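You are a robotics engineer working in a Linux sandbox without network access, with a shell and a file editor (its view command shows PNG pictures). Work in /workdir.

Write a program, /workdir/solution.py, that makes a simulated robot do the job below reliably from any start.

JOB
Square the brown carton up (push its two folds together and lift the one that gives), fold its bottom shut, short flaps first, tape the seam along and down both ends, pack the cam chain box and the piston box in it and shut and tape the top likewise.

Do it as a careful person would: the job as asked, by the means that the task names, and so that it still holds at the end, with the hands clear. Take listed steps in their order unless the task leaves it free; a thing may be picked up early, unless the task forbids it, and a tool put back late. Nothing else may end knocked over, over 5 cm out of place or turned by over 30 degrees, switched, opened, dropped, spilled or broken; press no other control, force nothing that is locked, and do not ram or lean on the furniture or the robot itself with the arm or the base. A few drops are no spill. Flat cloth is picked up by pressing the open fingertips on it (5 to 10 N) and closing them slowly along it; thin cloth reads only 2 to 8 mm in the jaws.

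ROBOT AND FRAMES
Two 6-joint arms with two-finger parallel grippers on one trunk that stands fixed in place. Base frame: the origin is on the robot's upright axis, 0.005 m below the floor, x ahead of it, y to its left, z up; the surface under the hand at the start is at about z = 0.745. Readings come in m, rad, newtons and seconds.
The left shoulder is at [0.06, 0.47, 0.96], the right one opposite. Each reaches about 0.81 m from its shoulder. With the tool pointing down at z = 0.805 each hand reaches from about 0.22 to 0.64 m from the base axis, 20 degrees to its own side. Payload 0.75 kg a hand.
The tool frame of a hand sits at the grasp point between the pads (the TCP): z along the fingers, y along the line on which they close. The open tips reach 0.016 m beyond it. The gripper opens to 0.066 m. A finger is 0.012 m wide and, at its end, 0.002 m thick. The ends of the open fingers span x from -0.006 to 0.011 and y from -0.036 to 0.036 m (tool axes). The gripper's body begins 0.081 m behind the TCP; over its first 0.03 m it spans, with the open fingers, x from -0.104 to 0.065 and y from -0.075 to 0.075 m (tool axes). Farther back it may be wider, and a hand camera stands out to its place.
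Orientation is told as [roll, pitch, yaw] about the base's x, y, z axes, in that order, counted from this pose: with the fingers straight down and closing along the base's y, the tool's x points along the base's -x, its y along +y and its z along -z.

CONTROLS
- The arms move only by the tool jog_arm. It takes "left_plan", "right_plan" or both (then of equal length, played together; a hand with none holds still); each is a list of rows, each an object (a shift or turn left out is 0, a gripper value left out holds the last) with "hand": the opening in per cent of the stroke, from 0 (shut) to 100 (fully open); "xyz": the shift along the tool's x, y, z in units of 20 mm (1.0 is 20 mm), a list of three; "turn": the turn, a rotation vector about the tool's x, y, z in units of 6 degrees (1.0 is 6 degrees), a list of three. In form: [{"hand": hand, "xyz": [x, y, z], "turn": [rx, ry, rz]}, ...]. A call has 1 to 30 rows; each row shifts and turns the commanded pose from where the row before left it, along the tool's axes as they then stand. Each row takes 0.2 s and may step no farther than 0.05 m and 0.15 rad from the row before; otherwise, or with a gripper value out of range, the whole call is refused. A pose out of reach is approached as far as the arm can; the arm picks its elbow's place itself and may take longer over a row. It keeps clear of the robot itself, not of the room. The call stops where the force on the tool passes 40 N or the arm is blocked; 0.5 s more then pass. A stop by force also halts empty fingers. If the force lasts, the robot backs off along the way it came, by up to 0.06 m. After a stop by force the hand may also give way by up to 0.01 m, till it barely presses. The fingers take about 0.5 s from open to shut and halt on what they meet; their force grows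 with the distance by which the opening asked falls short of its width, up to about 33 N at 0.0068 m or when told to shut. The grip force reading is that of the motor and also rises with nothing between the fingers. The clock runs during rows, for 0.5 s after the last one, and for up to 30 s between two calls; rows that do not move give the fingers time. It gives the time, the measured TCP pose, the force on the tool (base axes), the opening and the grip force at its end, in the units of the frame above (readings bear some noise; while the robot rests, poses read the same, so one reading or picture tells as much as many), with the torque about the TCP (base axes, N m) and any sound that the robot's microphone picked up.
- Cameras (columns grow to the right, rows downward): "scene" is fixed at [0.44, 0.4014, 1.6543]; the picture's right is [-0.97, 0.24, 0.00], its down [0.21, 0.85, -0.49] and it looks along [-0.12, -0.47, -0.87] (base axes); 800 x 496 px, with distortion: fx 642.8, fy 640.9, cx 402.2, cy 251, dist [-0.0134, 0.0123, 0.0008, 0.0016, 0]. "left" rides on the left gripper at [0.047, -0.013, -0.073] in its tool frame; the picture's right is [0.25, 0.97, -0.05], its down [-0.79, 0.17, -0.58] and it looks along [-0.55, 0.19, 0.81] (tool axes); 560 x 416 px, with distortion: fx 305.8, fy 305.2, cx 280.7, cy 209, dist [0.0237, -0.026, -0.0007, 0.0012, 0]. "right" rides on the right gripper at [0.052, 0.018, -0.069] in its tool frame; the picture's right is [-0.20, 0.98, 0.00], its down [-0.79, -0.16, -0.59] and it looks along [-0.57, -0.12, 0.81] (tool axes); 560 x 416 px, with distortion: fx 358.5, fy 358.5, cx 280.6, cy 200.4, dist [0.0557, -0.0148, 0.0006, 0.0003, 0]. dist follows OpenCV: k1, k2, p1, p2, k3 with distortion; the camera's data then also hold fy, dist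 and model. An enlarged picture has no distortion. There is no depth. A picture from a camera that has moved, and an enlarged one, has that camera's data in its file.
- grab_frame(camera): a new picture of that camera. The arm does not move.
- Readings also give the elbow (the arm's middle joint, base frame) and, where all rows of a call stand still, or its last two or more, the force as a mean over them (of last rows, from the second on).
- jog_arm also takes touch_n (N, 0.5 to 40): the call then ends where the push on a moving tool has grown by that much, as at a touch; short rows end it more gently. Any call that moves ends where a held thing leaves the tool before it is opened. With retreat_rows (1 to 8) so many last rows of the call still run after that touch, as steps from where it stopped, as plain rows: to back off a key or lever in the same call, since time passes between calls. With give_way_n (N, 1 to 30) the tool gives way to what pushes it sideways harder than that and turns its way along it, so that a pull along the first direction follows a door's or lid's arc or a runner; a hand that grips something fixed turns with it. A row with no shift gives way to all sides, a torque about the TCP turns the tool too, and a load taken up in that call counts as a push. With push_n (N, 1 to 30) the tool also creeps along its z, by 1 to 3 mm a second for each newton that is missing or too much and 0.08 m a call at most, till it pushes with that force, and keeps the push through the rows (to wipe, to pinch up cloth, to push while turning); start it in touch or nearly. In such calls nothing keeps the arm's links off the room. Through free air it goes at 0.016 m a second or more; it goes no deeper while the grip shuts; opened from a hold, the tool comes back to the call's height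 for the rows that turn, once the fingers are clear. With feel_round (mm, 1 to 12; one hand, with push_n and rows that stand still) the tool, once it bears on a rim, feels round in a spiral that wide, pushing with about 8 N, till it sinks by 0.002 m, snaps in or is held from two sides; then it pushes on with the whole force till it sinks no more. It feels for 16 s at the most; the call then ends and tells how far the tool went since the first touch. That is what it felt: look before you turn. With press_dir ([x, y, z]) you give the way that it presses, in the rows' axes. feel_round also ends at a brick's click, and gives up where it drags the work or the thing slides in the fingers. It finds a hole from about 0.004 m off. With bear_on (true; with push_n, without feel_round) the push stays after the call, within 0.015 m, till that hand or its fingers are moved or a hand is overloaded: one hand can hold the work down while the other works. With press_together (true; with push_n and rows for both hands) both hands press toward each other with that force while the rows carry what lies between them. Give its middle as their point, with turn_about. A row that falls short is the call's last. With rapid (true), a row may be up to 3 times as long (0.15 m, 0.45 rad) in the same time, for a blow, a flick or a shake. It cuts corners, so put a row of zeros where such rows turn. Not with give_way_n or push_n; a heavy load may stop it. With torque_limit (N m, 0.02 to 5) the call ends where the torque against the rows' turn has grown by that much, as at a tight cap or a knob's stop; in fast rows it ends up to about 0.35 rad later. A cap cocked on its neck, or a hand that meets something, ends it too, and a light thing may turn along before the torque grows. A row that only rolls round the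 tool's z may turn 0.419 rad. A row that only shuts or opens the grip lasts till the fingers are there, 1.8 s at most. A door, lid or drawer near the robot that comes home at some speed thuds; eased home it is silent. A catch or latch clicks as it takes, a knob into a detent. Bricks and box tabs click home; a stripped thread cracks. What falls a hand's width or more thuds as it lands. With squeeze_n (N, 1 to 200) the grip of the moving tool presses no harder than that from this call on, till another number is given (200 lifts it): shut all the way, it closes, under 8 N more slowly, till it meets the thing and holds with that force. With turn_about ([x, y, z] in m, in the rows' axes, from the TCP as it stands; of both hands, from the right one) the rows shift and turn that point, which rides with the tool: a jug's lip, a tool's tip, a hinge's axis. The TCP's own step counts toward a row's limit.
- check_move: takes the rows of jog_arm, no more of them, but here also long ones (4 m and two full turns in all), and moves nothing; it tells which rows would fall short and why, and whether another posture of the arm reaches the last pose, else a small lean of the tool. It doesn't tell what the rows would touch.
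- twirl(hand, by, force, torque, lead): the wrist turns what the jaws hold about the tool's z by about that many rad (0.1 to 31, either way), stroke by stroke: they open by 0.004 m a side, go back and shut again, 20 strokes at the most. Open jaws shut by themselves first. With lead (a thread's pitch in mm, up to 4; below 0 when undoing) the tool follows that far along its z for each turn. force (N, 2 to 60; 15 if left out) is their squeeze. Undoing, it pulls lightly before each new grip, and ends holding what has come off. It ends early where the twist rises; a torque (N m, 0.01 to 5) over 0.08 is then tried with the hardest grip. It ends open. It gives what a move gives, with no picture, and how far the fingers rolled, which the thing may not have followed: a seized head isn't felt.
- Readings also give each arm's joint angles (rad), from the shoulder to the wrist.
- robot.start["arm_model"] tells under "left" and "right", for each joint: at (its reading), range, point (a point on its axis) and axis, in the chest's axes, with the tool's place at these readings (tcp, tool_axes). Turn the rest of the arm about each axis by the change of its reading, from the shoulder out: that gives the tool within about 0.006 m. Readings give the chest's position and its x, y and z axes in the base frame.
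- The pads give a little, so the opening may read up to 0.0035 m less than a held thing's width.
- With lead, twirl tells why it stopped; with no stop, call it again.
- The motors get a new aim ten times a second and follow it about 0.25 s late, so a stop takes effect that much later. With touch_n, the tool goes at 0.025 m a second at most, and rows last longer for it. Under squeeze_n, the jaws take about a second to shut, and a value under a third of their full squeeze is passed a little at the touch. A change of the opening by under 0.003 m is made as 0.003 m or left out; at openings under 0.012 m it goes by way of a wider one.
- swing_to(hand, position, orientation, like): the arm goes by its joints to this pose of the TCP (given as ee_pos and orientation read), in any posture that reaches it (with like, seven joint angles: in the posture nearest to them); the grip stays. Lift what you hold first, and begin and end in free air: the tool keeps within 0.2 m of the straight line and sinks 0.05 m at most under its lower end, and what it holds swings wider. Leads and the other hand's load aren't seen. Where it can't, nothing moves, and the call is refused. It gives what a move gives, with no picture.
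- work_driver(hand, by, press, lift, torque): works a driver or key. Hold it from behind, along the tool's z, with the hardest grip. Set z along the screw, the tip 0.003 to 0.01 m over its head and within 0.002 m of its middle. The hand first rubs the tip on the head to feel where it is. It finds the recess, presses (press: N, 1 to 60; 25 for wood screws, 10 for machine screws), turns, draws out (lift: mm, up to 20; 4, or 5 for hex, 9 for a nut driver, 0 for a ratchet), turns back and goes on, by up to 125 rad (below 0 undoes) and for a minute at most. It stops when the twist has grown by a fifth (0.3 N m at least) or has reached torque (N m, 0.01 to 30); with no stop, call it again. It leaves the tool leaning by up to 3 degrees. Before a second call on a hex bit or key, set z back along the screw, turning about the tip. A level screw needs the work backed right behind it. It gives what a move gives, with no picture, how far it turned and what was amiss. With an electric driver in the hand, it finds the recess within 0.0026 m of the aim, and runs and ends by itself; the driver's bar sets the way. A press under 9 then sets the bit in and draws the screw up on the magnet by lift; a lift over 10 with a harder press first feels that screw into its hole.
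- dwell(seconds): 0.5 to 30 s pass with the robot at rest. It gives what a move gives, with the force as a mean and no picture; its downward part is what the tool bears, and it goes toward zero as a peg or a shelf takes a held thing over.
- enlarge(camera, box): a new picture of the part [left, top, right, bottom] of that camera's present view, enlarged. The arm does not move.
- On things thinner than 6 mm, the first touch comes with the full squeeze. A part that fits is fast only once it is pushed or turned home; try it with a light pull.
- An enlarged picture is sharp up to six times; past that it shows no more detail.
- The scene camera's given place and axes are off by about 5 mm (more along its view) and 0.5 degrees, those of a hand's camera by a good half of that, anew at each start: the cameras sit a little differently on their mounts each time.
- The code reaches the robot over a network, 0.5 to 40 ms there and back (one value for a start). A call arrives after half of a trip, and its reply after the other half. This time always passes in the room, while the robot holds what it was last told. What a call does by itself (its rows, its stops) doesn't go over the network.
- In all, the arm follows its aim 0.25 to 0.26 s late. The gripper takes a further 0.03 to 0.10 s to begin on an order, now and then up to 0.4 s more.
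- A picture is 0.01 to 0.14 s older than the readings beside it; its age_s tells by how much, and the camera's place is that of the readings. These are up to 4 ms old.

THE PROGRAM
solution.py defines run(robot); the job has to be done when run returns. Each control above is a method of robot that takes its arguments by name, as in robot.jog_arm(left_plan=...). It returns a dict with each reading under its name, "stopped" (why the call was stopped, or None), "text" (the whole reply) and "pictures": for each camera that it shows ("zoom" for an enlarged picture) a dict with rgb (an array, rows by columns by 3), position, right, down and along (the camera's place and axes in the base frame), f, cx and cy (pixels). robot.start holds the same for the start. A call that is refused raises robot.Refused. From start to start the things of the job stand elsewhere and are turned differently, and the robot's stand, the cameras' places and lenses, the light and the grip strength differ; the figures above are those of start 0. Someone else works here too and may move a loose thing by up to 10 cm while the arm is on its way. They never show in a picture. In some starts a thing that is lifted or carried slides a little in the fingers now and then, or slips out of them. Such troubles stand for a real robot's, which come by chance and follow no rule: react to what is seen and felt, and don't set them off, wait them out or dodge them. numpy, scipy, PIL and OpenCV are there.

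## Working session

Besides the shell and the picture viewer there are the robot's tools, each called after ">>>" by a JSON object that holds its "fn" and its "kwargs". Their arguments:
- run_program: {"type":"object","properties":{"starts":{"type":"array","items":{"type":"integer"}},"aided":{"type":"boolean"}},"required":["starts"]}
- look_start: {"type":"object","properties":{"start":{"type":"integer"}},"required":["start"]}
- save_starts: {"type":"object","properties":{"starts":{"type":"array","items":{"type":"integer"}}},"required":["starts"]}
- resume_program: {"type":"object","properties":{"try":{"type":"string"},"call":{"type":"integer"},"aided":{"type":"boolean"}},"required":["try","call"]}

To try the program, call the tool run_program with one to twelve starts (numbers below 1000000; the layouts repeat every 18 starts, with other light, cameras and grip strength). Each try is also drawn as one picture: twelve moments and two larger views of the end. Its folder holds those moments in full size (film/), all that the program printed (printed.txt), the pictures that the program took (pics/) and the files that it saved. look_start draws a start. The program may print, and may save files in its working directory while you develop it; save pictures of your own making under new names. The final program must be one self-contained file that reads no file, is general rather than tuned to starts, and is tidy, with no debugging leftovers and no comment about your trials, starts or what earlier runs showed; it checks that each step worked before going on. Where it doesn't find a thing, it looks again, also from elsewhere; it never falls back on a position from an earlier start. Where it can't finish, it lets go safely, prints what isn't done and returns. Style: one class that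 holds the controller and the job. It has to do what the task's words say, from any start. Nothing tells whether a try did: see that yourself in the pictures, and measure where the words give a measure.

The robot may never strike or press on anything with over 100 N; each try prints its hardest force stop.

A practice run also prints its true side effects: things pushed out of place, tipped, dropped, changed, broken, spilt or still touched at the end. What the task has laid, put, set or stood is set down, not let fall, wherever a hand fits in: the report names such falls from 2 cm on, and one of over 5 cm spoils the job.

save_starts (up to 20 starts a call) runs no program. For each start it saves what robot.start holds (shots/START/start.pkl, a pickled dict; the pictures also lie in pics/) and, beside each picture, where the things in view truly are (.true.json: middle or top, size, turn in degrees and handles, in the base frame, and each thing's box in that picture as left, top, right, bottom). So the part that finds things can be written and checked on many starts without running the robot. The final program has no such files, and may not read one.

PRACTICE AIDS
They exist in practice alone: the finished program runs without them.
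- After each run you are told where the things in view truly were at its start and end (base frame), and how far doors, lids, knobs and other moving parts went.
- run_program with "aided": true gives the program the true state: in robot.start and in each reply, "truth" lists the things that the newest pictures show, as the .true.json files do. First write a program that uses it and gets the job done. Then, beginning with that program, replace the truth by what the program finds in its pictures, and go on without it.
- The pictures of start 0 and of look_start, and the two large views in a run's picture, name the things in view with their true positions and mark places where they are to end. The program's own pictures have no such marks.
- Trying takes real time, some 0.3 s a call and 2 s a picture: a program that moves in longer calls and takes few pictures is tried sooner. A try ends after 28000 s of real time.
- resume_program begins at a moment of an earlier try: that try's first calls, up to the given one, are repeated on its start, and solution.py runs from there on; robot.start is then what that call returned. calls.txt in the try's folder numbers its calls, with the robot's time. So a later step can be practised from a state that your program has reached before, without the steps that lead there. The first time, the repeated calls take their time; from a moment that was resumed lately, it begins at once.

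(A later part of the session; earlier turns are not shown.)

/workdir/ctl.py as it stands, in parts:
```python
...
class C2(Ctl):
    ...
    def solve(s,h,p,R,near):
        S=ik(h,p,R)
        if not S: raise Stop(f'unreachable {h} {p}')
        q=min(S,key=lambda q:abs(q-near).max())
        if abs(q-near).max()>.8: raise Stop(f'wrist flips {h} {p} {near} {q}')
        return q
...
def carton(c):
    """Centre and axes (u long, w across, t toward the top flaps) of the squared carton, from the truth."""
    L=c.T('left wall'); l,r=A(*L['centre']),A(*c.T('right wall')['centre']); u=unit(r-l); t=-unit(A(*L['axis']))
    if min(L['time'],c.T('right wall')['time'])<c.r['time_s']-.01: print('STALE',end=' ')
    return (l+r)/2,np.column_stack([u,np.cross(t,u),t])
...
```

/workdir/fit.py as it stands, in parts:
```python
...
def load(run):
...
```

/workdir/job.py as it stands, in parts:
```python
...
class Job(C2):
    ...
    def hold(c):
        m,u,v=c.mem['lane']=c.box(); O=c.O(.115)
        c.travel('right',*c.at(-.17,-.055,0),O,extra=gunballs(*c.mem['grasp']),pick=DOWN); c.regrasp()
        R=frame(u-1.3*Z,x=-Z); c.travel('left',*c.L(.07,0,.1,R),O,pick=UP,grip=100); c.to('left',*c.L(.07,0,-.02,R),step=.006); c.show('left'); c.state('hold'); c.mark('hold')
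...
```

```bash
cd /workdir && mkdir -p parts
cat > parts/00_head.py <<'E'
"""Squares up a flat carton, shuts and tapes its bottom, packs two boxes and shuts and tapes its top.

Lengths are in metres. A pose is a pair (position, rotation matrix) in the base frame. The carton's
level axes are u (along its seam, toward the robot's right) and v (across it, away from the robot).
A step that fails raises RuntimeError.
"""
import itertools

import cv2
import numpy as np
from scipy.spatial.transform import Rotation

X, Y, Z = np.eye(3)
DEG = np.pi / 180

# The robot
HANDS = ("left", "right")
SIDE = {"left": 1, "right": -1}
OTHER = {"left": "right", "right": "left"}
SHOULDER = {hand: np.array([0.06, 0.47 * SIDE[hand], 0.96]) for hand in HANDS}
JOINT_SIGN = {"left": np.array([-1, 1, 1, -1, 1, -1]), "right": np.ones(6)}
JOINT_LOW = np.array([-3.054, -1.815, 0.035, -3.054, -1.8326, -3.054])
JOINT_HIGH = np.array([3.054, 1.2217, 3.1067, 3.054, 2.199, 3.054])
UPPER_ARM = np.array([0.0595, 0, 0.3])
FOREARM = 0.3
WRIST_TO_TCP = 0.1997
JOINT_FRICTION = np.array([3.5, 17, 8.8, 5, 5.2, 5]) * 1e-3  # rad by which a joint stops short
JOINT_SAG = np.array([0, 3.3, 1.9, 10, 6.5, 10]) * 1e-3  # rad per N m of the arm's own weight
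JOINT_STIFFNESS = np.array([123, 135, 200, 30, 68, 25])  # N m per rad
TOOL_DOWN = np.diag([-1.0, 1, -1])
FINGERTIP = np.array([0.003, 0, 0.016])
DECK = (np.array([0, 0, 0.81]), np.eye(3), np.array([0.185, 0.6, 0.025]))

# The carton, measured from the middle of its walls
HALF_LENGTH, HALF_WIDTH, HALF_HEIGHT = 0.1235, 0.0885, 0.0535
LONG_WALL, SHORT_WALL, FLAP = 0.24, 0.17, 0.086
FLAP_REACH = 0.137

# The tape gun, in its own axes: x from the handle to the nose, z up from the plate that it lies on
GUN_HALF = np.array([0.1535, 0.0625, 0.029])
GUN_GRIP = np.array([-0.052, -0.0175, -0.002])
GUN_TOE = np.array([0.146, -0.058, -0.029])
GUN_IN_TOOL = np.diag([1.0, -1, -1])
ROLL = np.array([0.0365, 0.009, 0])
ROLLER = np.array([0.141, -0.05, 0])
ROLLER_RADIUS = 0.0125

BOXES = {"cam chain box": np.array([0.106, 0.05, 0.027]), "piston box": np.array([0.072, 0.052, 0.05])}


# ---------------------------------------------------------------------------------- geometry
def vec(*values):
    return np.array(values, float)


def norm(a):
    return np.linalg.norm(a, axis=-1)


def unit(a):
    return a / np.linalg.norm(a, axis=-1, keepdims=True)


def rot(vector):
    """The rotation matrix of a rotation vector."""
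    return cv2.Rodrigues(np.asarray(vector, float))[0]


def rotvec(matrix):
    return Rotation.from_matrix(matrix).as_rotvec()


def wrap(angle):
    return (angle + np.pi) % (2 * np.pi) - np.pi


def level(a):
    return a * vec(1, 1, 0)


def heading(a):
    return np.arctan2(a[1], a[0])


def toward(a, b, degrees):
    """The direction a, turned by so many degrees toward the direction b at right angles to it."""
    return a * np.cos(degrees * DEG) + b * np.sin(degrees * DEG)


def frame(z, x):
    """The rotation with this z axis whose x axis is nearest to x."""
    z = unit(z)
    y = unit(np.cross(z, x))
    return np.column_stack([np.cross(y, z), y, z])


def tip_at(point, rotation):
    """The tool pose that has the fingertips at this point."""
    return point - rotation @ FINGERTIP, rotation


def shifted(pose, shift):
    return pose[0] + shift, pose[1]


def between(a, b, count):
    """So many evenly spaced poses after a, the last one being b."""
    turn = rotvec(b[1] @ a[1].T)
    return [(a[0] + (b[0] - a[0]) * t, rot(turn * t) @ a[1]) for t in np.arange(1, count + 1) / count]


def steps_between(a, b, step, turn):
    return int(max(norm(b[0] - a[0]) / step, norm(rotvec(b[1] @ a[1].T)) / turn) - 1e-6) + 1


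def block_distance(balls, block):
    """How far each ball (x, y, z, radius) is from a block (middle, rotation, half sizes)."""
    middle, rotation, half = block
    out = abs((balls[:, :3] - middle) @ rotation) - half
    return norm(np.maximum(out, 0)) + np.minimum(out.max(1), 0) - balls[:, 3]


# ---------------------------------------------------------------------------------- arm model
def chain(hand, q):
    """The tool's pose, and a point and the axis of every joint."""
    turn = rot(Z * q[0])
    upper = turn @ rot(Y * q[1])
    elbow = SHOULDER[hand] + upper @ UPPER_ARM
    fore = upper @ rot(Y * q[2])
    wrist = elbow + FOREARM * fore[:, 2]
    rolled = fore @ rot(Z * q[3])
    tool = rolled @ rot(Y * q[4]) @ rot(Z * q[5])
    points = np.array([SHOULDER[hand], SHOULDER[hand], elbow, wrist, wrist, wrist])
    axes = np.array([Z, turn[:, 1], turn[:, 1], fore[:, 2], rolled[:, 1], tool[:, 2]])
    return (wrist + WRIST_TO_TCP * tool[:, 2], tool), points, axes


def forward(hand, q):
    return chain(hand, q)[0]


def jacobian(hand, q):
    (tcp, _), points, axes = chain(hand, q)
    return np.hstack([np.cross(axes, tcp - points), axes]).T


def inverse(hand, pose):
    """The joint angles that give this pose with the elbow up: one set for each way of the wrist."""
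    wrist = pose[0] - WRIST_TO_TCP * pose[1][:, 2] - SHOULDER[hand]
    upper, crook = norm(UPPER_ARM), np.arctan2(UPPER_ARM[0], UPPER_ARM[2])
    cosine = (wrist @ wrist - upper ** 2 - FOREARM ** 2) / (2 * upper * FOREARM)
    if abs(cosine) > 0.99:
        return []
    bend = np.arccos(cosine)
    q1, q3 = heading(wrist), bend + crook
    q2 = np.arctan2(norm(wrist[:2]), wrist[2]) - np.arctan2(FOREARM * np.sin(bend), upper + FOREARM * cosine) - crook
    rest = (rot(Z * q1) @ rot(Y * (q2 + q3))).T @ pose[1]
    q4, q5, q6 = heading(rest[:, 2]), np.arccos(np.clip(rest[2, 2], -1, 1)), np.arctan2(rest[2, 1], -rest[2, 0])
    return [vec(q1, q2, q3, q4, q5, q6), vec(q1, q2, q3, wrap(q4 + np.pi), -q5, wrap(q6 + np.pi))]


def weight_torque(hand, q):
    """The torque that the arm's own weight puts on each joint."""
    (_, tool), points, axes = chain(hand, q)
    shoulder, elbow, wrist = points[1:4]
    masses = vec(0, 0.8, 0.32, 0.41, 0.115, 0.6)
    places = np.array([shoulder, shoulder + 0.69 * (elbow - shoulder), elbow + 0.35 * (wrist - elbow),
                       elbow + 0.84 * (wrist - elbow), wrist + 0.047 * tool[:, 2], wrist + tool @ vec(-0.025, 0, 0.11)])
    moments = np.array([masses[j:] @ (places[j:] - points[j]) for j in range(6)])
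    return (axes * np.cross(moments, -9.81 * Z)).sum(1)


def gripper_balls(opening):
    """Balls (x, y, z, radius) in the tool's axes that cover the gripper and its cameras."""
    finger = [(-0.001, 0.001, 0.014, 0.002), (0.007, 0.001, 0.014, 0.002), (-0.003, 0.002, 0.003, 0.005),
              (0.007, 0.002, 0.003, 0.005), (-0.007, 0.004, -0.012, 0.007), (0.008, 0.004, -0.012, 0.007),
              (-0.013, 0.006, -0.03, 0.009), (0.011, 0.006, -0.03, 0.009), (-0.019, 0.009, -0.052, 0.012),
              (0.017, 0.009, -0.052, 0.012), (0, 0.009, -0.07, 0.02)]
    balls = [(x, side * (opening / 2 + y), z, r) for side in (-1, 1) for x, y, z, r in finger]
    balls += [(x, y, -0.096, 0.016) for x in (-0.008, 0.008) for y in np.linspace(-0.062, 0.062, 7)]
    balls += [(-0.02, 0, -0.108, 0.031), (-0.094, 0, -0.112, 0.031), (-0.06, 0, -0.125, 0.016),
              (0.05, -0.012, -0.071, 0.016), (0.05, 0.012, -0.071, 0.016), (0, 0, -0.15, 0.032), (0, 0, -0.2, 0.04)]
    return np.array(balls)


E
cat > parts/10_motion.py <<'E'
class CartonPacker:
    """The controller of both arms, their cameras, and the job."""

    def __init__(self, robot):
        self.robot = robot
        self.reply = robot.start
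        self.sounds = ""
        self.offset = {hand: np.zeros(6) for hand in HANDS}  # true joint angles less their readings
        self.goal = {hand: self.joints(hand) for hand in HANDS}  # where the joints are meant to be
        self.trend = {hand: np.zeros(6) for hand in HANDS}  # which way each joint last went
        self.command = {hand: self.read_pose(hand) for hand in HANDS}
        self.load = {hand: (0, np.zeros(3)) for hand in HANDS}  # mass held and its place in the tool's axes
        self.held = {hand: np.zeros((0, 4)) for hand in HANDS}  # balls that cover what is held
        self.blocks = {"deck": DECK}  # what the arms keep clear of
        self.random = np.random.default_rng(0)
        self.table = None  # its height
        self.bench_x = None  # how far ahead of the robot the carton is worked on
        self.middle = self.u = self.v = None  # the carton
        self.gun_in_hand = self.gun_way = None

    # ------------------------------------------------------------------------------ readings
    def take_reply(self, reply):
        self.reply = reply
        self.sounds += " ".join(line for line in reply["text"].splitlines() if "heard" in line)

    def read_pose(self, hand):
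        rotation = Rotation.from_euler("xyz", self.reply[hand + "_orientation"]).as_matrix() @ TOOL_DOWN
        return np.array(self.reply[hand + "_ee_pos"]), rotation

    def joints(self, hand):
        """The true joint angles; their rounded readings are refined by the finer reading of the pose."""
        q = np.delete(self.reply[hand + "_joint angles"], 2) * JOINT_SIGN[hand]
        read, model, slope = self.read_pose(hand), forward(hand, q), jacobian(hand, q)
        error = np.r_[read[0] - model[0], rotvec(read[1] @ model[1].T)]
        return q + np.linalg.solve(slope.T @ slope + 1e-3 * np.eye(6), slope.T @ error) + self.offset[hand]

    def pose(self, hand):
        return forward(hand, self.joints(hand))

    def aim(self, hand):
        return forward(hand, self.goal[hand])

    def tip(self, hand):
        position, rotation = self.pose(hand)
        return position + rotation @ FINGERTIP

    def lag(self, hand):
        """How far the hand is held off its aim."""
        return self.pose(hand)[0] - self.aim(hand)[0]

    def opening(self, hand):
        return self.reply[hand + "_opening"]

    # ------------------------------------------------------------------------------ motion
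    def order(self, hand, q):
        """The joint angles to ask for so that the arm comes to rest at q in spite of friction and weight."""
        self.trend[hand] = np.clip(self.trend[hand] + (q - self.goal[hand]) / 0.001, -1, 1)
        self.goal[hand] = q
        mass, place = self.load[hand]
        weight = -9.81 * mass * Z
        torque = jacobian(hand, q).T @ np.r_[weight, np.cross(forward(hand, q)[1] @ place, weight)]
        return (q - self.offset[hand] + JOINT_FRICTION * self.trend[hand]
                - JOINT_SAG * weight_torque(hand, q) - torque / JOINT_STIFFNESS)

    def swing(self, hand, q):
        """Goes to q by the joints. This also fixes the commanded pose that later rows count from."""
        before = self.goal[hand]
        asked = self.order(hand, q)
        position, rotation = forward(hand, asked)
        try:
            reply = self.robot.swing_to(
                hand=hand, position=position.tolist(), like=np.insert(asked * JOINT_SIGN[hand], 2, 0).tolist(),
                orientation=Rotation.from_matrix(rotation @ TOOL_DOWN).as_euler("xyz").tolist())
        except self.robot.Refused:
            self.goal[hand] = before
            return False
        self.command[hand] = position, rotation
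        self.take_reply(reply)
        return not reply["stopped"]

    def anchor(self, hands=HANDS):
        """Makes the place where the hands are their aim."""
        for hand in hands:
            self.goal[hand], self.trend[hand] = self.joints(hand), np.zeros(6)
            self.command[hand] = self.read_pose(hand)
            self.swing(hand, self.goal[hand])

    def play(self, paths, grip=None):
        """Runs the hands together along equally long lists of joint angles."""
        rows = {hand: [] for hand in paths}
        for stage in zip(*paths.values()):
            targets = {hand: forward(hand, self.order(hand, q)) for hand, q in zip(paths, stage)}
            count = max(steps_between(self.command[hand], targets[hand], 0.048, 0.145) for hand in paths)
            for hand in paths:
                for position, rotation in between(self.command[hand], targets[hand], count):
                    last, axes = self.command[hand]
                    rows[hand].append({"xyz": (axes.T @ (position - last) / 0.02).tolist(),
                                       "turn": (rotvec(axes.T @ rotation) / (6 * DEG)).tolist()})
                    self.command[hand] = position, rotation
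        if grip is not None:
            for plan in rows.values():
                plan[0]["hand"] = grip
        for first in range(0, max(map(len, rows.values())), 30):
            self.take_reply(self.robot.jog_arm(**{hand + "_plan": rows[hand][first:first + 30] for hand in paths}))
            reason = self.reply["stopped"]
            if reason:
                self.anchor()
                raise RuntimeError(f"a move was stopped ({reason})")

    def postures(self, hand, pose):
        """The sets of joint angles within the joints' ranges that give this pose."""
        low, high = JOINT_LOW + self.offset[hand] + 0.02, JOINT_HIGH + self.offset[hand] - 0.02
        return [q for q in inverse(hand, pose) if (q > low).all() and (q < high).all()]

    def follow(self, hand, q, poses):
        """The joint angles that lead from q through closely spaced poses, or None if there are none."""
        path = []
        for pose in poses:
            near = [option for option in self.postures(hand, pose) if abs(option - q).max() < 0.8]
            if not near:
                return None
            q = near[0]
            path.append(q)
        return path

    def entries(self, hand, way):
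        """The postures at the first of these poses from which the hand can go on through all of them."""
        poses = [pose for a, b in zip(way, way[1:]) for pose in between(a, b, steps_between(a, b, 0.02, 0.1))]
        return [q for q in self.postures(hand, way[0]) if self.follow(hand, q, poses) is not None]

    def move(self, ways, step=0.02, turn=0.1, grip=None):
        """Moves one hand or both along straight lines through equally long lists of poses."""
        poses = {hand: [self.aim(hand)] for hand in ways}
        for stage in zip(*ways.values()):
            count = max(steps_between(poses[hand][-1], pose, step, turn) for hand, pose in zip(ways, stage))
            for hand, pose in zip(ways, stage):
                poses[hand] += between(poses[hand][-1], pose, count)
        paths = {hand: self.follow(hand, self.goal[hand], poses[hand][1:]) for hand in ways}
        if any(path is None for path in paths.values()):
            raise RuntimeError("a move leads out of reach")
        self.play(paths, grip)

    def move_to(self, hand, *poses, **how):
        self.move({hand: poses}, **how)

    def move_by(self, hand, shift, **how):
        self.move_to(hand, shifted(self.aim(hand), shift), **how)

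    def grip(self, hand, percent, squeeze=200):
        self.take_reply(self.robot.jog_arm(**{hand + "_plan": [{"hand": percent}] + [{}] * 5}, squeeze_n=squeeze))

    def dwell(self, seconds):
        self.take_reply(self.robot.dwell(seconds=seconds))

    # ------------------------------------------------------------------------------ paths through free air
    def arm_balls(self, hand, q):
        """Balls that cover what is held, the gripper and, in the last seven, the forearm."""
        (position, rotation), points, _ = chain(hand, q)
        tool = np.vstack([self.held[hand], gripper_balls(self.opening(hand))])
        forearm = points[2] + np.outer(np.linspace(0, 0.85, 7), points[3] - points[2])
        return np.vstack([np.c_[position + tool[:, :3] @ rotation.T, tool[:, 3]], np.c_[forearm, np.full(7, 0.04)]])

    def clearances(self, hand, q, other_arm):
        """The arm's distance from each block, from the other arm and from its own column and forearm."""
        balls = self.arm_balls(hand, q)
        tool = balls[:-7]
        gaps = [block_distance(balls, block).min() for block in self.blocks.values()]
        for mine, theirs in ((balls, other_arm), (tool[:-2], balls[-7:-1])):
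            gaps.append((norm(mine[:, None, :3] - theirs[:, :3]) - mine[:, None, 3] - theirs[:, 3]).min())
        gaps.append((norm(level(tool[:, :3] - SHOULDER[hand])) - tool[:, 3]).min() - 0.07)
        return np.array(gaps)

    def plan(self, hand, end, margin=0.025):
        """Joint angles between which straight moves lead to the end without touching anything, or None."""
        start, other_arm = self.goal[hand], self.arm_balls(OTHER[hand], self.goal[OTHER[hand]])
        needed = np.minimum(self.clearances(hand, start, other_arm), self.clearances(hand, end, other_arm))
        needed = np.minimum(needed - 0.003, margin)

        def free(q):
            return (self.clearances(hand, q, other_arm) >= needed).all()

        def linked(a, b):
            shares = self.random.permutation(np.linspace(0, 1, int(abs(b - a).max() / 0.05) + 2))
            return all(free(a + (b - a) * share) for share in shares)

        def raised(q, spread):
            q = q - vec(0, 0.3, 0.1, 0, 0, 0) * self.random.uniform(0, 2) + self.random.normal(0, spread, 6)
            return np.clip(q, JOINT_LOW + vec(0.2, 0.2, 0.5, 0.2, 0.2, 0.2), JOINT_HIGH - 0.2)

        if linked(start, end):
            return [end]
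        for spread in np.linspace(0.05, 0.8, 400):
            a, b = raised(start, spread), raised(end, spread)
            if free(a) and free(b) and linked(start, a) and linked(b, end) and linked(a, b):
                return [a, end] if linked(a, end) else [b, end] if linked(start, b) else [a, b, end]
        return None

    def travel(self, hand, way, grip=None, wrist=0):
        """Goes through free air to the first pose of a way; wrist, if given, is the sign of the wrist's bend."""
        options = [q for q in self.entries(hand, way) if q[4] * wrist >= 0]
        options.sort(key=lambda q: abs(q - self.goal[hand]).sum() + 0.3 * abs(q[3:]).sum())
        corners = next(filter(None, (self.plan(hand, q) for q in options)), None)
        if corners is None:
            raise RuntimeError(f"the {hand} hand has no way to {way[0][0].round(2)}")
        path = [self.goal[hand]]
        for corner in corners:
            for q in np.linspace(path[-1], corner, int(abs(corner - path[-1]).max()) + 2)[1:]:
                if q[4] * path[-1][4] < 0 or min(abs(q[4]), abs(path[-1][4])) < 0.2:  # rows can't cross a straight wrist
                    self.play({hand: path[1:]})
                    self.swing(hand, q)
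                    path = [self.goal[hand]]
                change = abs(q - path[-1])
                path += list(np.linspace(path[-1], q, int(np.ceil(max(change[:3].sum() / 0.09, change[3:].sum() / 0.13))) + 1)[1:])
        self.play({hand: path[1:]})
        if abs(self.joints(hand) - self.goal[hand]).max() > 0.04 and not self.swing(hand, self.goal[hand]):
            self.anchor([hand])
            raise RuntimeError(f"the {hand} hand did not get where it should")
        if grip is not None:
            self.grip(hand, grip)

E
cat > parts/30_job.py <<'E'
    # ------------------------------------------------------------------------------ the boxes
    def box_grasps(self, name):
        """The two poses in which the left hand can take a box, leaning along it so as to fit in the carton."""
        middle, rotation, half = self.blocks[name]
        tcp = level(middle) + (self.table + half[2] + 0.009) * Z
        return [(tcp, frame(toward(-Z, along, 18), -along)) for along in (rotation[:, 0], -rotation[:, 0])]

    def pick_box(self, name):
        grasps = [grasp for grasp in self.box_grasps(name) if self.entries("left", [shifted(grasp, 0.1 * Z), grasp])]
        grasp = max(grasps, key=lambda pose: pose[1][:, 2] @ (pose[0] - SHOULDER["left"]))
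        self.travel("left", [shifted(grasp, 0.1 * Z), grasp], grip=100)
        self.move_to("left", grasp)
        self.grip("left", 0, squeeze=10)
        half = self.blocks.pop(name)[2]
        self.held["left"] = np.array([[x, 0, 0.009, norm(half[1:])] for x in (-0.03, 0, 0.03)])
        self.move_by("left", 0.1 * Z)
        return half

    def release_box(self):
        self.grip("left", 100)
        self.held["left"] = np.zeros((0, 4))

    def park_boxes(self):
        """Sets the boxes aside, out of the room that the carton and the hands need."""
        for name, ahead in (("piston box", 0.155), ("cam chain box", 0.07)):
            half = self.pick_box(name)
            block = vec(self.bench_x + ahead, 0.24, self.table + half[2]), rot(-90 * DEG * Z), half
            down = block[0] + 0.009 * Z, frame(toward(-Z, -Y, 18), Y)
            self.travel("left", [shifted(down, 0.1 * Z), down])
            self.move_to("left", down, step=0.012)
            self.release_box()
            self.blocks[name] = block
            self.move_by("left", 0.1 * Z)

    def pack(self, name, lean):
        """Lays a box along one side of the carton's floor, clear of where the short flaps swing.

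        The gripper's body is nearly as wide as the carton, so it stays in the middle and the hand leans.
        """
        half = self.pick_box(name)
        rotation = rot(lean * DEG * self.u) @ frame(toward(-Z, self.u, 18), -self.u)
        height = 0.008 + (half[2] + 0.009) * np.cos(lean * DEG) + half[1] * abs(np.sin(lean * DEG))
        down = level(self.middle) + 0.0955 * (rotation[:, 2] @ self.v) * self.v + (self.table + height) * Z, rotation
        over = shifted(down, 0.205 * Z)
        self.travel("left", [over, down])
        self.move_to("left", down, step=0.01)
        self.release_box()
        self.move_to("left", over, step=0.012)

    # ------------------------------------------------------------------------------ squaring up
    def drag_flat(self):
        """Slides the flat carton under both hands' fingertips to where both can reach its folds."""
        target = vec(self.bench_x, 0.01, self.table)
        turn = wrap(-90 * DEG - heading(self.u))
        presses = {"left": -0.095 * self.u - 0.04 * self.v + 0.001 * Z, "right": 0.2 * self.u + 0.003 * Z}
        ways = {}
        for hand, press in presses.items():
            points = [self.middle + (target - self.middle) * t + rot(Z * turn * t * t) @ press for t in np.linspace(0, 1, 7)]
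            points = [points[0] + 0.07 * Z, *points, points[-1] + 0.07 * Z]
            outward = unit(level(points[0] - SHOULDER[hand]))
            for lean in (15, 30, 45, 55):
                ways[hand] = [tip_at(point, frame(toward(-Z, outward, lean), -outward)) for point in points]
                if self.entries(hand, ways[hand]):
                    break
            self.travel(hand, ways[hand], grip=0)
        self.move({hand: way[1:] for hand, way in ways.items()}, step=0.008)
        self.place_carton(target, -Y, "flat")

    def open_folds(self):
        """Pushes the two folds together and lifts the right one along its arc till the walls stand upright."""
        floor, u, v = self.middle, self.u, self.v
        rotation = {hand: frame(toward(-Z, SIDE[hand] * u, 45), -v) for hand in HANDS}

        def left_fold(gap, height):
            return tip_at(floor - (LONG_WALL / 2 + gap) * u + height * Z, rotation["left"])

        def right_fold(angle, push):
            diagonal = LONG_WALL * u + SHORT_WALL * toward(u, Z, angle)
            return tip_at(floor - LONG_WALL / 2 * u + diagonal - push * unit(diagonal) + 0.005 * Z, rotation["right"])

        beside = {"left": left_fold(0.018, 0.0035), "right": right_fold(2, -0.02)}
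        arc = [right_fold(*at) for at in ((10, 0.025), (20, 0.02), (30, 0.015), (45, 0.012), (60, 0.01), (75, 0.01), (90, 0.01))]
        self.travel("left", [shifted(beside["left"], 0.07 * Z), beside["left"]], grip=0)
        self.travel("right", [shifted(beside["right"], 0.07 * Z), beside["right"], *arc], grip=0)
        self.move({hand: [shifted(beside[hand], 0.01 * (Z - SIDE[hand] * u))] for hand in HANDS}, step=0.01)
        self.move({"left": [beside["left"], left_fold(-0.005, 0.0035)], "right": [beside["right"], right_fold(2, 0)]}, step=0.004)
        self.move_to("right", right_fold(2, 0.012), right_fold(5, 0.025), step=0.004)
        self.move_to("right", *arc[:3], step=0.008)
        self.move_to("right", *arc[3:], step=0.008)
        self.place_carton(floor + HALF_WIDTH * Z, u, "lying")

    def set_creases(self):
        """Leans the walls well past upright, so that they do not spring back flat."""
        floor, u, v = self.middle - HALF_WIDTH * Z, self.u, self.v

        def on_top(angle, press):
            return tip_at(floor - 0.06 * u + SHORT_WALL * toward(u, Z, angle) + (0.007 - press) * Z, frame(toward(-Z, u, 37), -v))

        self.move_by("left", 0.05 * Z - 0.04 * u)
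        self.travel("left", [on_top(94, -0.04), on_top(94, 0), on_top(130, 0)])
        self.move_to("left", on_top(94, 0.005), step=0.008)
        self.move_by("right", -0.06 * self.aim("right")[1][:, 2], step=0.01)
        self.move_to("left", *[on_top(angle, 0.004) for angle in (105, 115, 123, 130)], step=0.008)
        self.dwell(3)
        self.move_to("left", *[on_top(angle, 0.003) for angle in (123, 115, 105, 92)], step=0.008)
        self.move_by("left", 0.05 * Z, step=0.008)

    # ------------------------------------------------------------------------------ turning the carton
    def work_place(self):
        """Where the carton is shut, and its heading: askew, so that each hand has a side and an end to itself."""
        span = (0.35, 0.4)
        return vec(self.bench_x, np.interp(self.bench_x, span, (-0.04, -0.02)), 0), np.interp(self.bench_x, span, (-58, -52)) * DEG

    def carry(self, stations):
        """Clamps the carton's ends between the open hands and takes it through (grip point, heading, roll)."""

        def clamp(hand, point, yaw, roll, press=0.008):
            inward = SIDE[hand] * rot(Z * yaw) @ X
            dip = np.interp(abs(roll), (0, 70), (42, 0))
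            rotation = rot(-SIDE[hand] * inward * roll * DEG) @ frame(toward(inward, -Z, dip), -Z)
            return tip_at(point - inward * (HALF_LENGTH + 0.006 * np.sin(dip * DEG) - press), rotation)

        ways = {}
        for hand in ("right", "left"):
            before, after = clamp(hand, *stations[0], -0.035), clamp(hand, *stations[-1], -0.012)
            ways[hand] = [shifted(before, 0.03 * Z), clamp(hand, *stations[0], -0.012), *[clamp(hand, *station) for station in stations],
                          after, shifted(after, 0.04 * Z - 0.04 * after[1][:, 2])]
            self.travel(hand, ways[hand], grip=100)
        self.move({hand: way[1:3] for hand, way in ways.items()}, step=0.005)
        self.move({hand: way[3:-2] for hand, way in ways.items()}, step=0.008, turn=0.08)
        self.move({hand: way[-2:] for hand, way in ways.items()}, step=0.006)

    def quarter_turn(self, lying, standing, roll, along):
        """The stations from lying on a long wall to standing; both are given as (middle, heading).

        The hands start at this roll and end level; along says how far from the walls' middle they hold.
        """
        high, stations = (self.table + 0.2) * Z, []
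        for (middle, yaw), turned, lifted in [(lying, 0, False), *[(lying, t, True) for t in np.linspace(0, 1, 10)],
                                              *[((lying[0] + (standing[0] - lying[0]) * t, lying[1] + (standing[1] - lying[1]) * t), 1, True)
                                                for t in np.linspace(0.2, 1, 5)], (standing, 1, False)]:
            point = middle + rot(Z * yaw) @ rot(X * roll * turned * DEG) @ vec(0, -along, 0.008)
            stations.append((level(point) + high if lifted else point, yaw, roll * (1 - turned)))
        return stations

    def stand_up(self, posture):
        """Turns the lying carton so that the flaps that face the robot point up, and sets it at the work place."""
        place, yaw = self.work_place()
        height, along = (FLAP_REACH, 0) if posture == "bottom up" else (HALF_HEIGHT, 0.025)
        standing = place + (self.table + height) * Z, yaw
        self.carry(self.quarter_turn((self.middle, heading(self.u)), standing, -90, along))
        self.place_carton(standing[0], rot(Z * yaw) @ X, posture)

    def lay_down(self):
        """Lays the carton that stands bottom up on a long wall, its open top toward the robot."""
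        lying = vec(self.bench_x + 0.015, 0, self.table + HALF_WIDTH), -90 * DEG
        self.carry(self.quarter_turn(lying, (self.middle, heading(self.u)), 90, 0.01)[::-1])
        self.place_carton(lying[0], -Y, "lying")

    # ------------------------------------------------------------------------------ flaps
    def on_flap(self, inward, hinge, angle, radius, rotation):
        """The pose with the fingertips on the outside of a flap that is folded by this angle."""
        return tip_at(self.middle + hinge + radius * toward(Z, inward, angle) + 0.003 * toward(-inward, Z, angle), rotation)

    def on_lid(self, along, across, height, rotation):
        return tip_at(self.middle + along * self.u + across * self.v + (HALF_HEIGHT + height) * Z, rotation)

    def fold_short_flaps(self):
        """Folds both at once, so that the pushes cancel, and far past level, since card springs back."""

        def push(hand, angle, radius=0.05):
            inward = SIDE[hand] * self.u
            rotation = frame(toward(inward, -Z, np.interp(angle, (0, 150), (58, 78))), -self.u)
            return self.on_flap(inward, 0.047 * Z - 0.1215 * inward, angle, radius, rotation)

        ways = {hand: [push(hand, -30, 0.06)] + [push(hand, angle) for angle in np.linspace(0, 150, 12)] for hand in HANDS}
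        for hand in HANDS:
            self.travel(hand, ways[hand], grip=100)
        self.move(ways, step=0.007)
        self.dwell(25)
        self.move({hand: way[-2:5:-1] + [shifted(way[6], 0.075 * Z)] for hand, way in ways.items()}, step=0.01)

    def fold_long_flaps(self):
        """Folds both at once and leaves the left hand holding them down, a finger on each."""
        u, v = self.u, self.v
        rotation = {"left": frame(0.45 * u - 0.5 * v - 0.75 * Z, -Z), "right": frame(toward(v, -Z, 38), -Z)}
        along = {"left": -0.01, "right": 0.005}
        ways = {hand: [self.on_flap(-SIDE[hand] * v, 0.05 * Z + SIDE[hand] * 0.087 * v + along[hand] * u, angle, 0.06, rotation[hand])
                       for angle in (-35, *np.linspace(-10, 91, 8))] for hand in HANDS}
        self.travel("left", ways["left"], grip=0)
        self.travel("right", ways["right"], grip=100)
        self.move(ways, step=0.007)
        self.dwell(25)
        astride = frame(toward(-Z, u, 42), -Z)
        self.move_to("left", *ways["left"][-2:3:-1], step=0.01)
        self.move_to("left", self.on_lid(-0.085, 0.04, 0.09, astride))
        self.move_to("left", self.on_lid(-0.085, 0.015, 0.075, astride), grip=100, step=0.005)
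        self.move_to("left", self.on_lid(-0.085, 0, 0.03, astride), self.on_lid(-0.085, 0, -0.018, astride), step=0.006)
        self.move_by("right", 0.05 * Z - 0.03 * v + 0.02 * u)
        self.place_carton(self.middle, u, "shut")

    # ------------------------------------------------------------------------------ tape
    def gun_rotation(self, ahead, lean):
        """The hand's rotation with the gun nose down, its handle leaning so many degrees ahead."""
        return frame(np.cross(Z, ahead), toward(-Z, -ahead, lean)) @ self.gun_in_hand[1].T

    def take_gun(self):
        """Takes the gun by its handle and stands it up on its nose; lifted level it would turn in the jaws."""
        middle, axes, _ = self.blocks["gun"]
        tcp = middle + axes @ GUN_GRIP
        aside = unit(level(tcp - SHOULDER["right"])) * (8 * DEG + self.offset["right"][3])  # spares the forearm's stop
        grasp = tcp, rot(aside) @ axes @ GUN_IN_TOOL
        inside = (rot(Y * (aside @ axes[:, 1])) @ GUN_IN_TOOL).T
        self.gun_in_hand = -inside @ GUN_GRIP, inside
        toe = inside @ (GUN_TOE - GUN_GRIP)
        pivot = level(tcp + grasp[1] @ toe) + (self.table + 0.002) * Z
        upright = pivot, self.gun_rotation(rot(Z * 130 * DEG) @ unit(level(pivot - SHOULDER["right"])), 35)
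        way = [grasp] + [(pivot - rotation @ toe, rotation) for _, rotation in between(grasp, upright, 10)]
        self.travel("right", [shifted(grasp, 0.08 * Z), *way], grip=80, wrist=-1)
        self.move_to("right", grasp)
        self.grip("right", 0)
        self.gun_way = way
        self.gun_home = self.blocks.pop("gun")
        self.move_to("right", *way[1:])
        self.load["right"] = 0.26, inside @ (0.02 * X - GUN_GRIP)
        cover = [(ROLL, 0.06), (ROLLER, 0.03), (vec(0.09, -0.03, 0), 0.035), (GUN_GRIP - 0.05 * X, 0.025), (GUN_GRIP - 0.09 * X, 0.025)]
        self.held["right"] = np.array([[*inside @ (place - GUN_GRIP), radius] for place, radius in cover])
        self.move_by("right", 0.08 * Z)

    def put_gun_back(self):
        way = self.gun_way[::-1]
        self.travel("right", [shifted(way[0], 0.08 * Z), *way], wrist=-1)
        self.move_to("right", way[0], step=0.01)
        self.load["right"], self.held["right"] = (0, np.zeros(3)), np.zeros((0, 4))
        self.move_to("right", *way[1:])
        self.grip("right", 80)
        self.gun_way, self.blocks["gun"] = None, self.gun_home
        self.move_by("right", 0.08 * Z)

    def rolling(self, along, down, facing, lean, force=0, gap=0):
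        """The pose with the gun's roller pressing with this force on the carton's outline along the seam.

        The point lies so far along u from the middle and down from the lid. The surface there faces so many
        degrees from up toward -u, the way that the gun goes. Arm and grip give, so the aim lies beyond it.
        """
        normal, soft = toward(Z, -self.u, facing), toward(self.u, Z, lean)
        give = force * (normal / 500 + soft * (soft @ normal) / 280)
        roller = self.middle + along * self.u + (HALF_HEIGHT - down) * Z + (ROLLER_RADIUS + gap) * normal - give
        rotation = self.gun_rotation(-self.u, lean)
        return roller - rotation @ (self.gun_in_hand[0] + self.gun_in_hand[1] @ ROLLER), rotation

    def tape_seam(self):
        """Runs the tape up the far end, along the seam and down the near end, and cuts it there."""
        u, v, end, rolling = self.u, self.v, HALF_LENGTH, self.rolling
        show = rolling(0.09, 0, 0, 0, gap=0.035)
        reach = [show, rolling(end, 0, -60, -25, gap=0.03), rolling(end, 0.055, -90, -40, gap=0.012)]
        up = [rolling(end, 0.055, -90, -40, 5), rolling(end, 0.005, -90, -40, 5)]
        first_third = [rolling(end, 0, -45, -20, 4), rolling(end, 0, 0, 0, 4), rolling(0.02, 0, 0, 15, 4)]
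        second_third = [rolling(-0.06, 0, 0, 35, 4)]
        rest = [rolling(-end, 0, 0, 48, 3), *[rolling(-end, 0, facing, 50, 2) for facing in (30, 60, 90)],
                rolling(-end, 0.01, 90, 50, 4), rolling(-end, 0.08, 90, 48, 4)]
        cut = rolling(-end, 0.08, 90, 30, 3)
        away = [rolling(-end, 0.07, 90, 30, gap=0.025), rolling(-end, 0, 70, 30, gap=0.06)]
        self.travel("right", reach + up + first_third + second_third + rest + [cut] + away, wrist=-1)
        self.find_roller()
        self.move_to("right", *reach[1:], step=0.012)
        self.move_to("right", *up, step=0.005)
        self.move_to("right", *first_third, step=0.005)
        beside = frame(0.4 * u - 0.55 * v - 0.75 * Z, -Z)
        self.move_by("left", 0.05 * Z)
        self.move_to("left", shifted(self.aim("left"), 0.1 * v - 0.02 * u), self.on_lid(-0.04, 0.1, 0.035, beside), grip=0)
        self.move_to("right", *second_third, step=0.005)
        self.move_to("left", self.on_lid(0.03, 0.052, 0.025, beside))
        self.move_to("left", self.on_lid(0.03, 0.052, -0.018, beside), step=0.006)
        self.move_to("right", *rest, step=0.004)
        self.move_to("right", cut, turn=0.03)
        self.move_to("right", *away, step=0.008)
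        self.move_by("left", 0.05 * Z)

E
cat > parts/20_vision.py <<'E'
    def place_carton(self, middle, u, posture):
        """Notes where the carton is and how much room it takes."""
        self.middle, self.u, self.v = middle, u, np.cross(Z, u)
        length, width, top = {"flat": (0.21, FLAP_REACH, 0.014), "lying": (HALF_LENGTH, FLAP_REACH, HALF_WIDTH),
                              "shut": (HALF_LENGTH, HALF_WIDTH, HALF_HEIGHT)}.get(posture, (HALF_LENGTH, HALF_WIDTH, FLAP_REACH))
        centre = level(middle) + self.table * Z + (SHORT_WALL / 2 * u if posture == "flat" else 0)
        self.blocks["carton"] = centre, rot(Z * heading(u)), vec(length, width, middle[2] + top - self.table)

E
cat > build.sh <<'E'
#!/bin/bash
cd /workdir; cat parts/*.py > final.py
E
chmod +x build.sh; ./build.sh; python3 -c "import final"; head -5 runs/039_start14/calls.txt | cut -c1-150
```

```text
1 0.8 s swing_to
2 1.5 s swing_to
3 2.7 s swing_to
4 4.0 s swing_to
5 5.2 s swing_to
```

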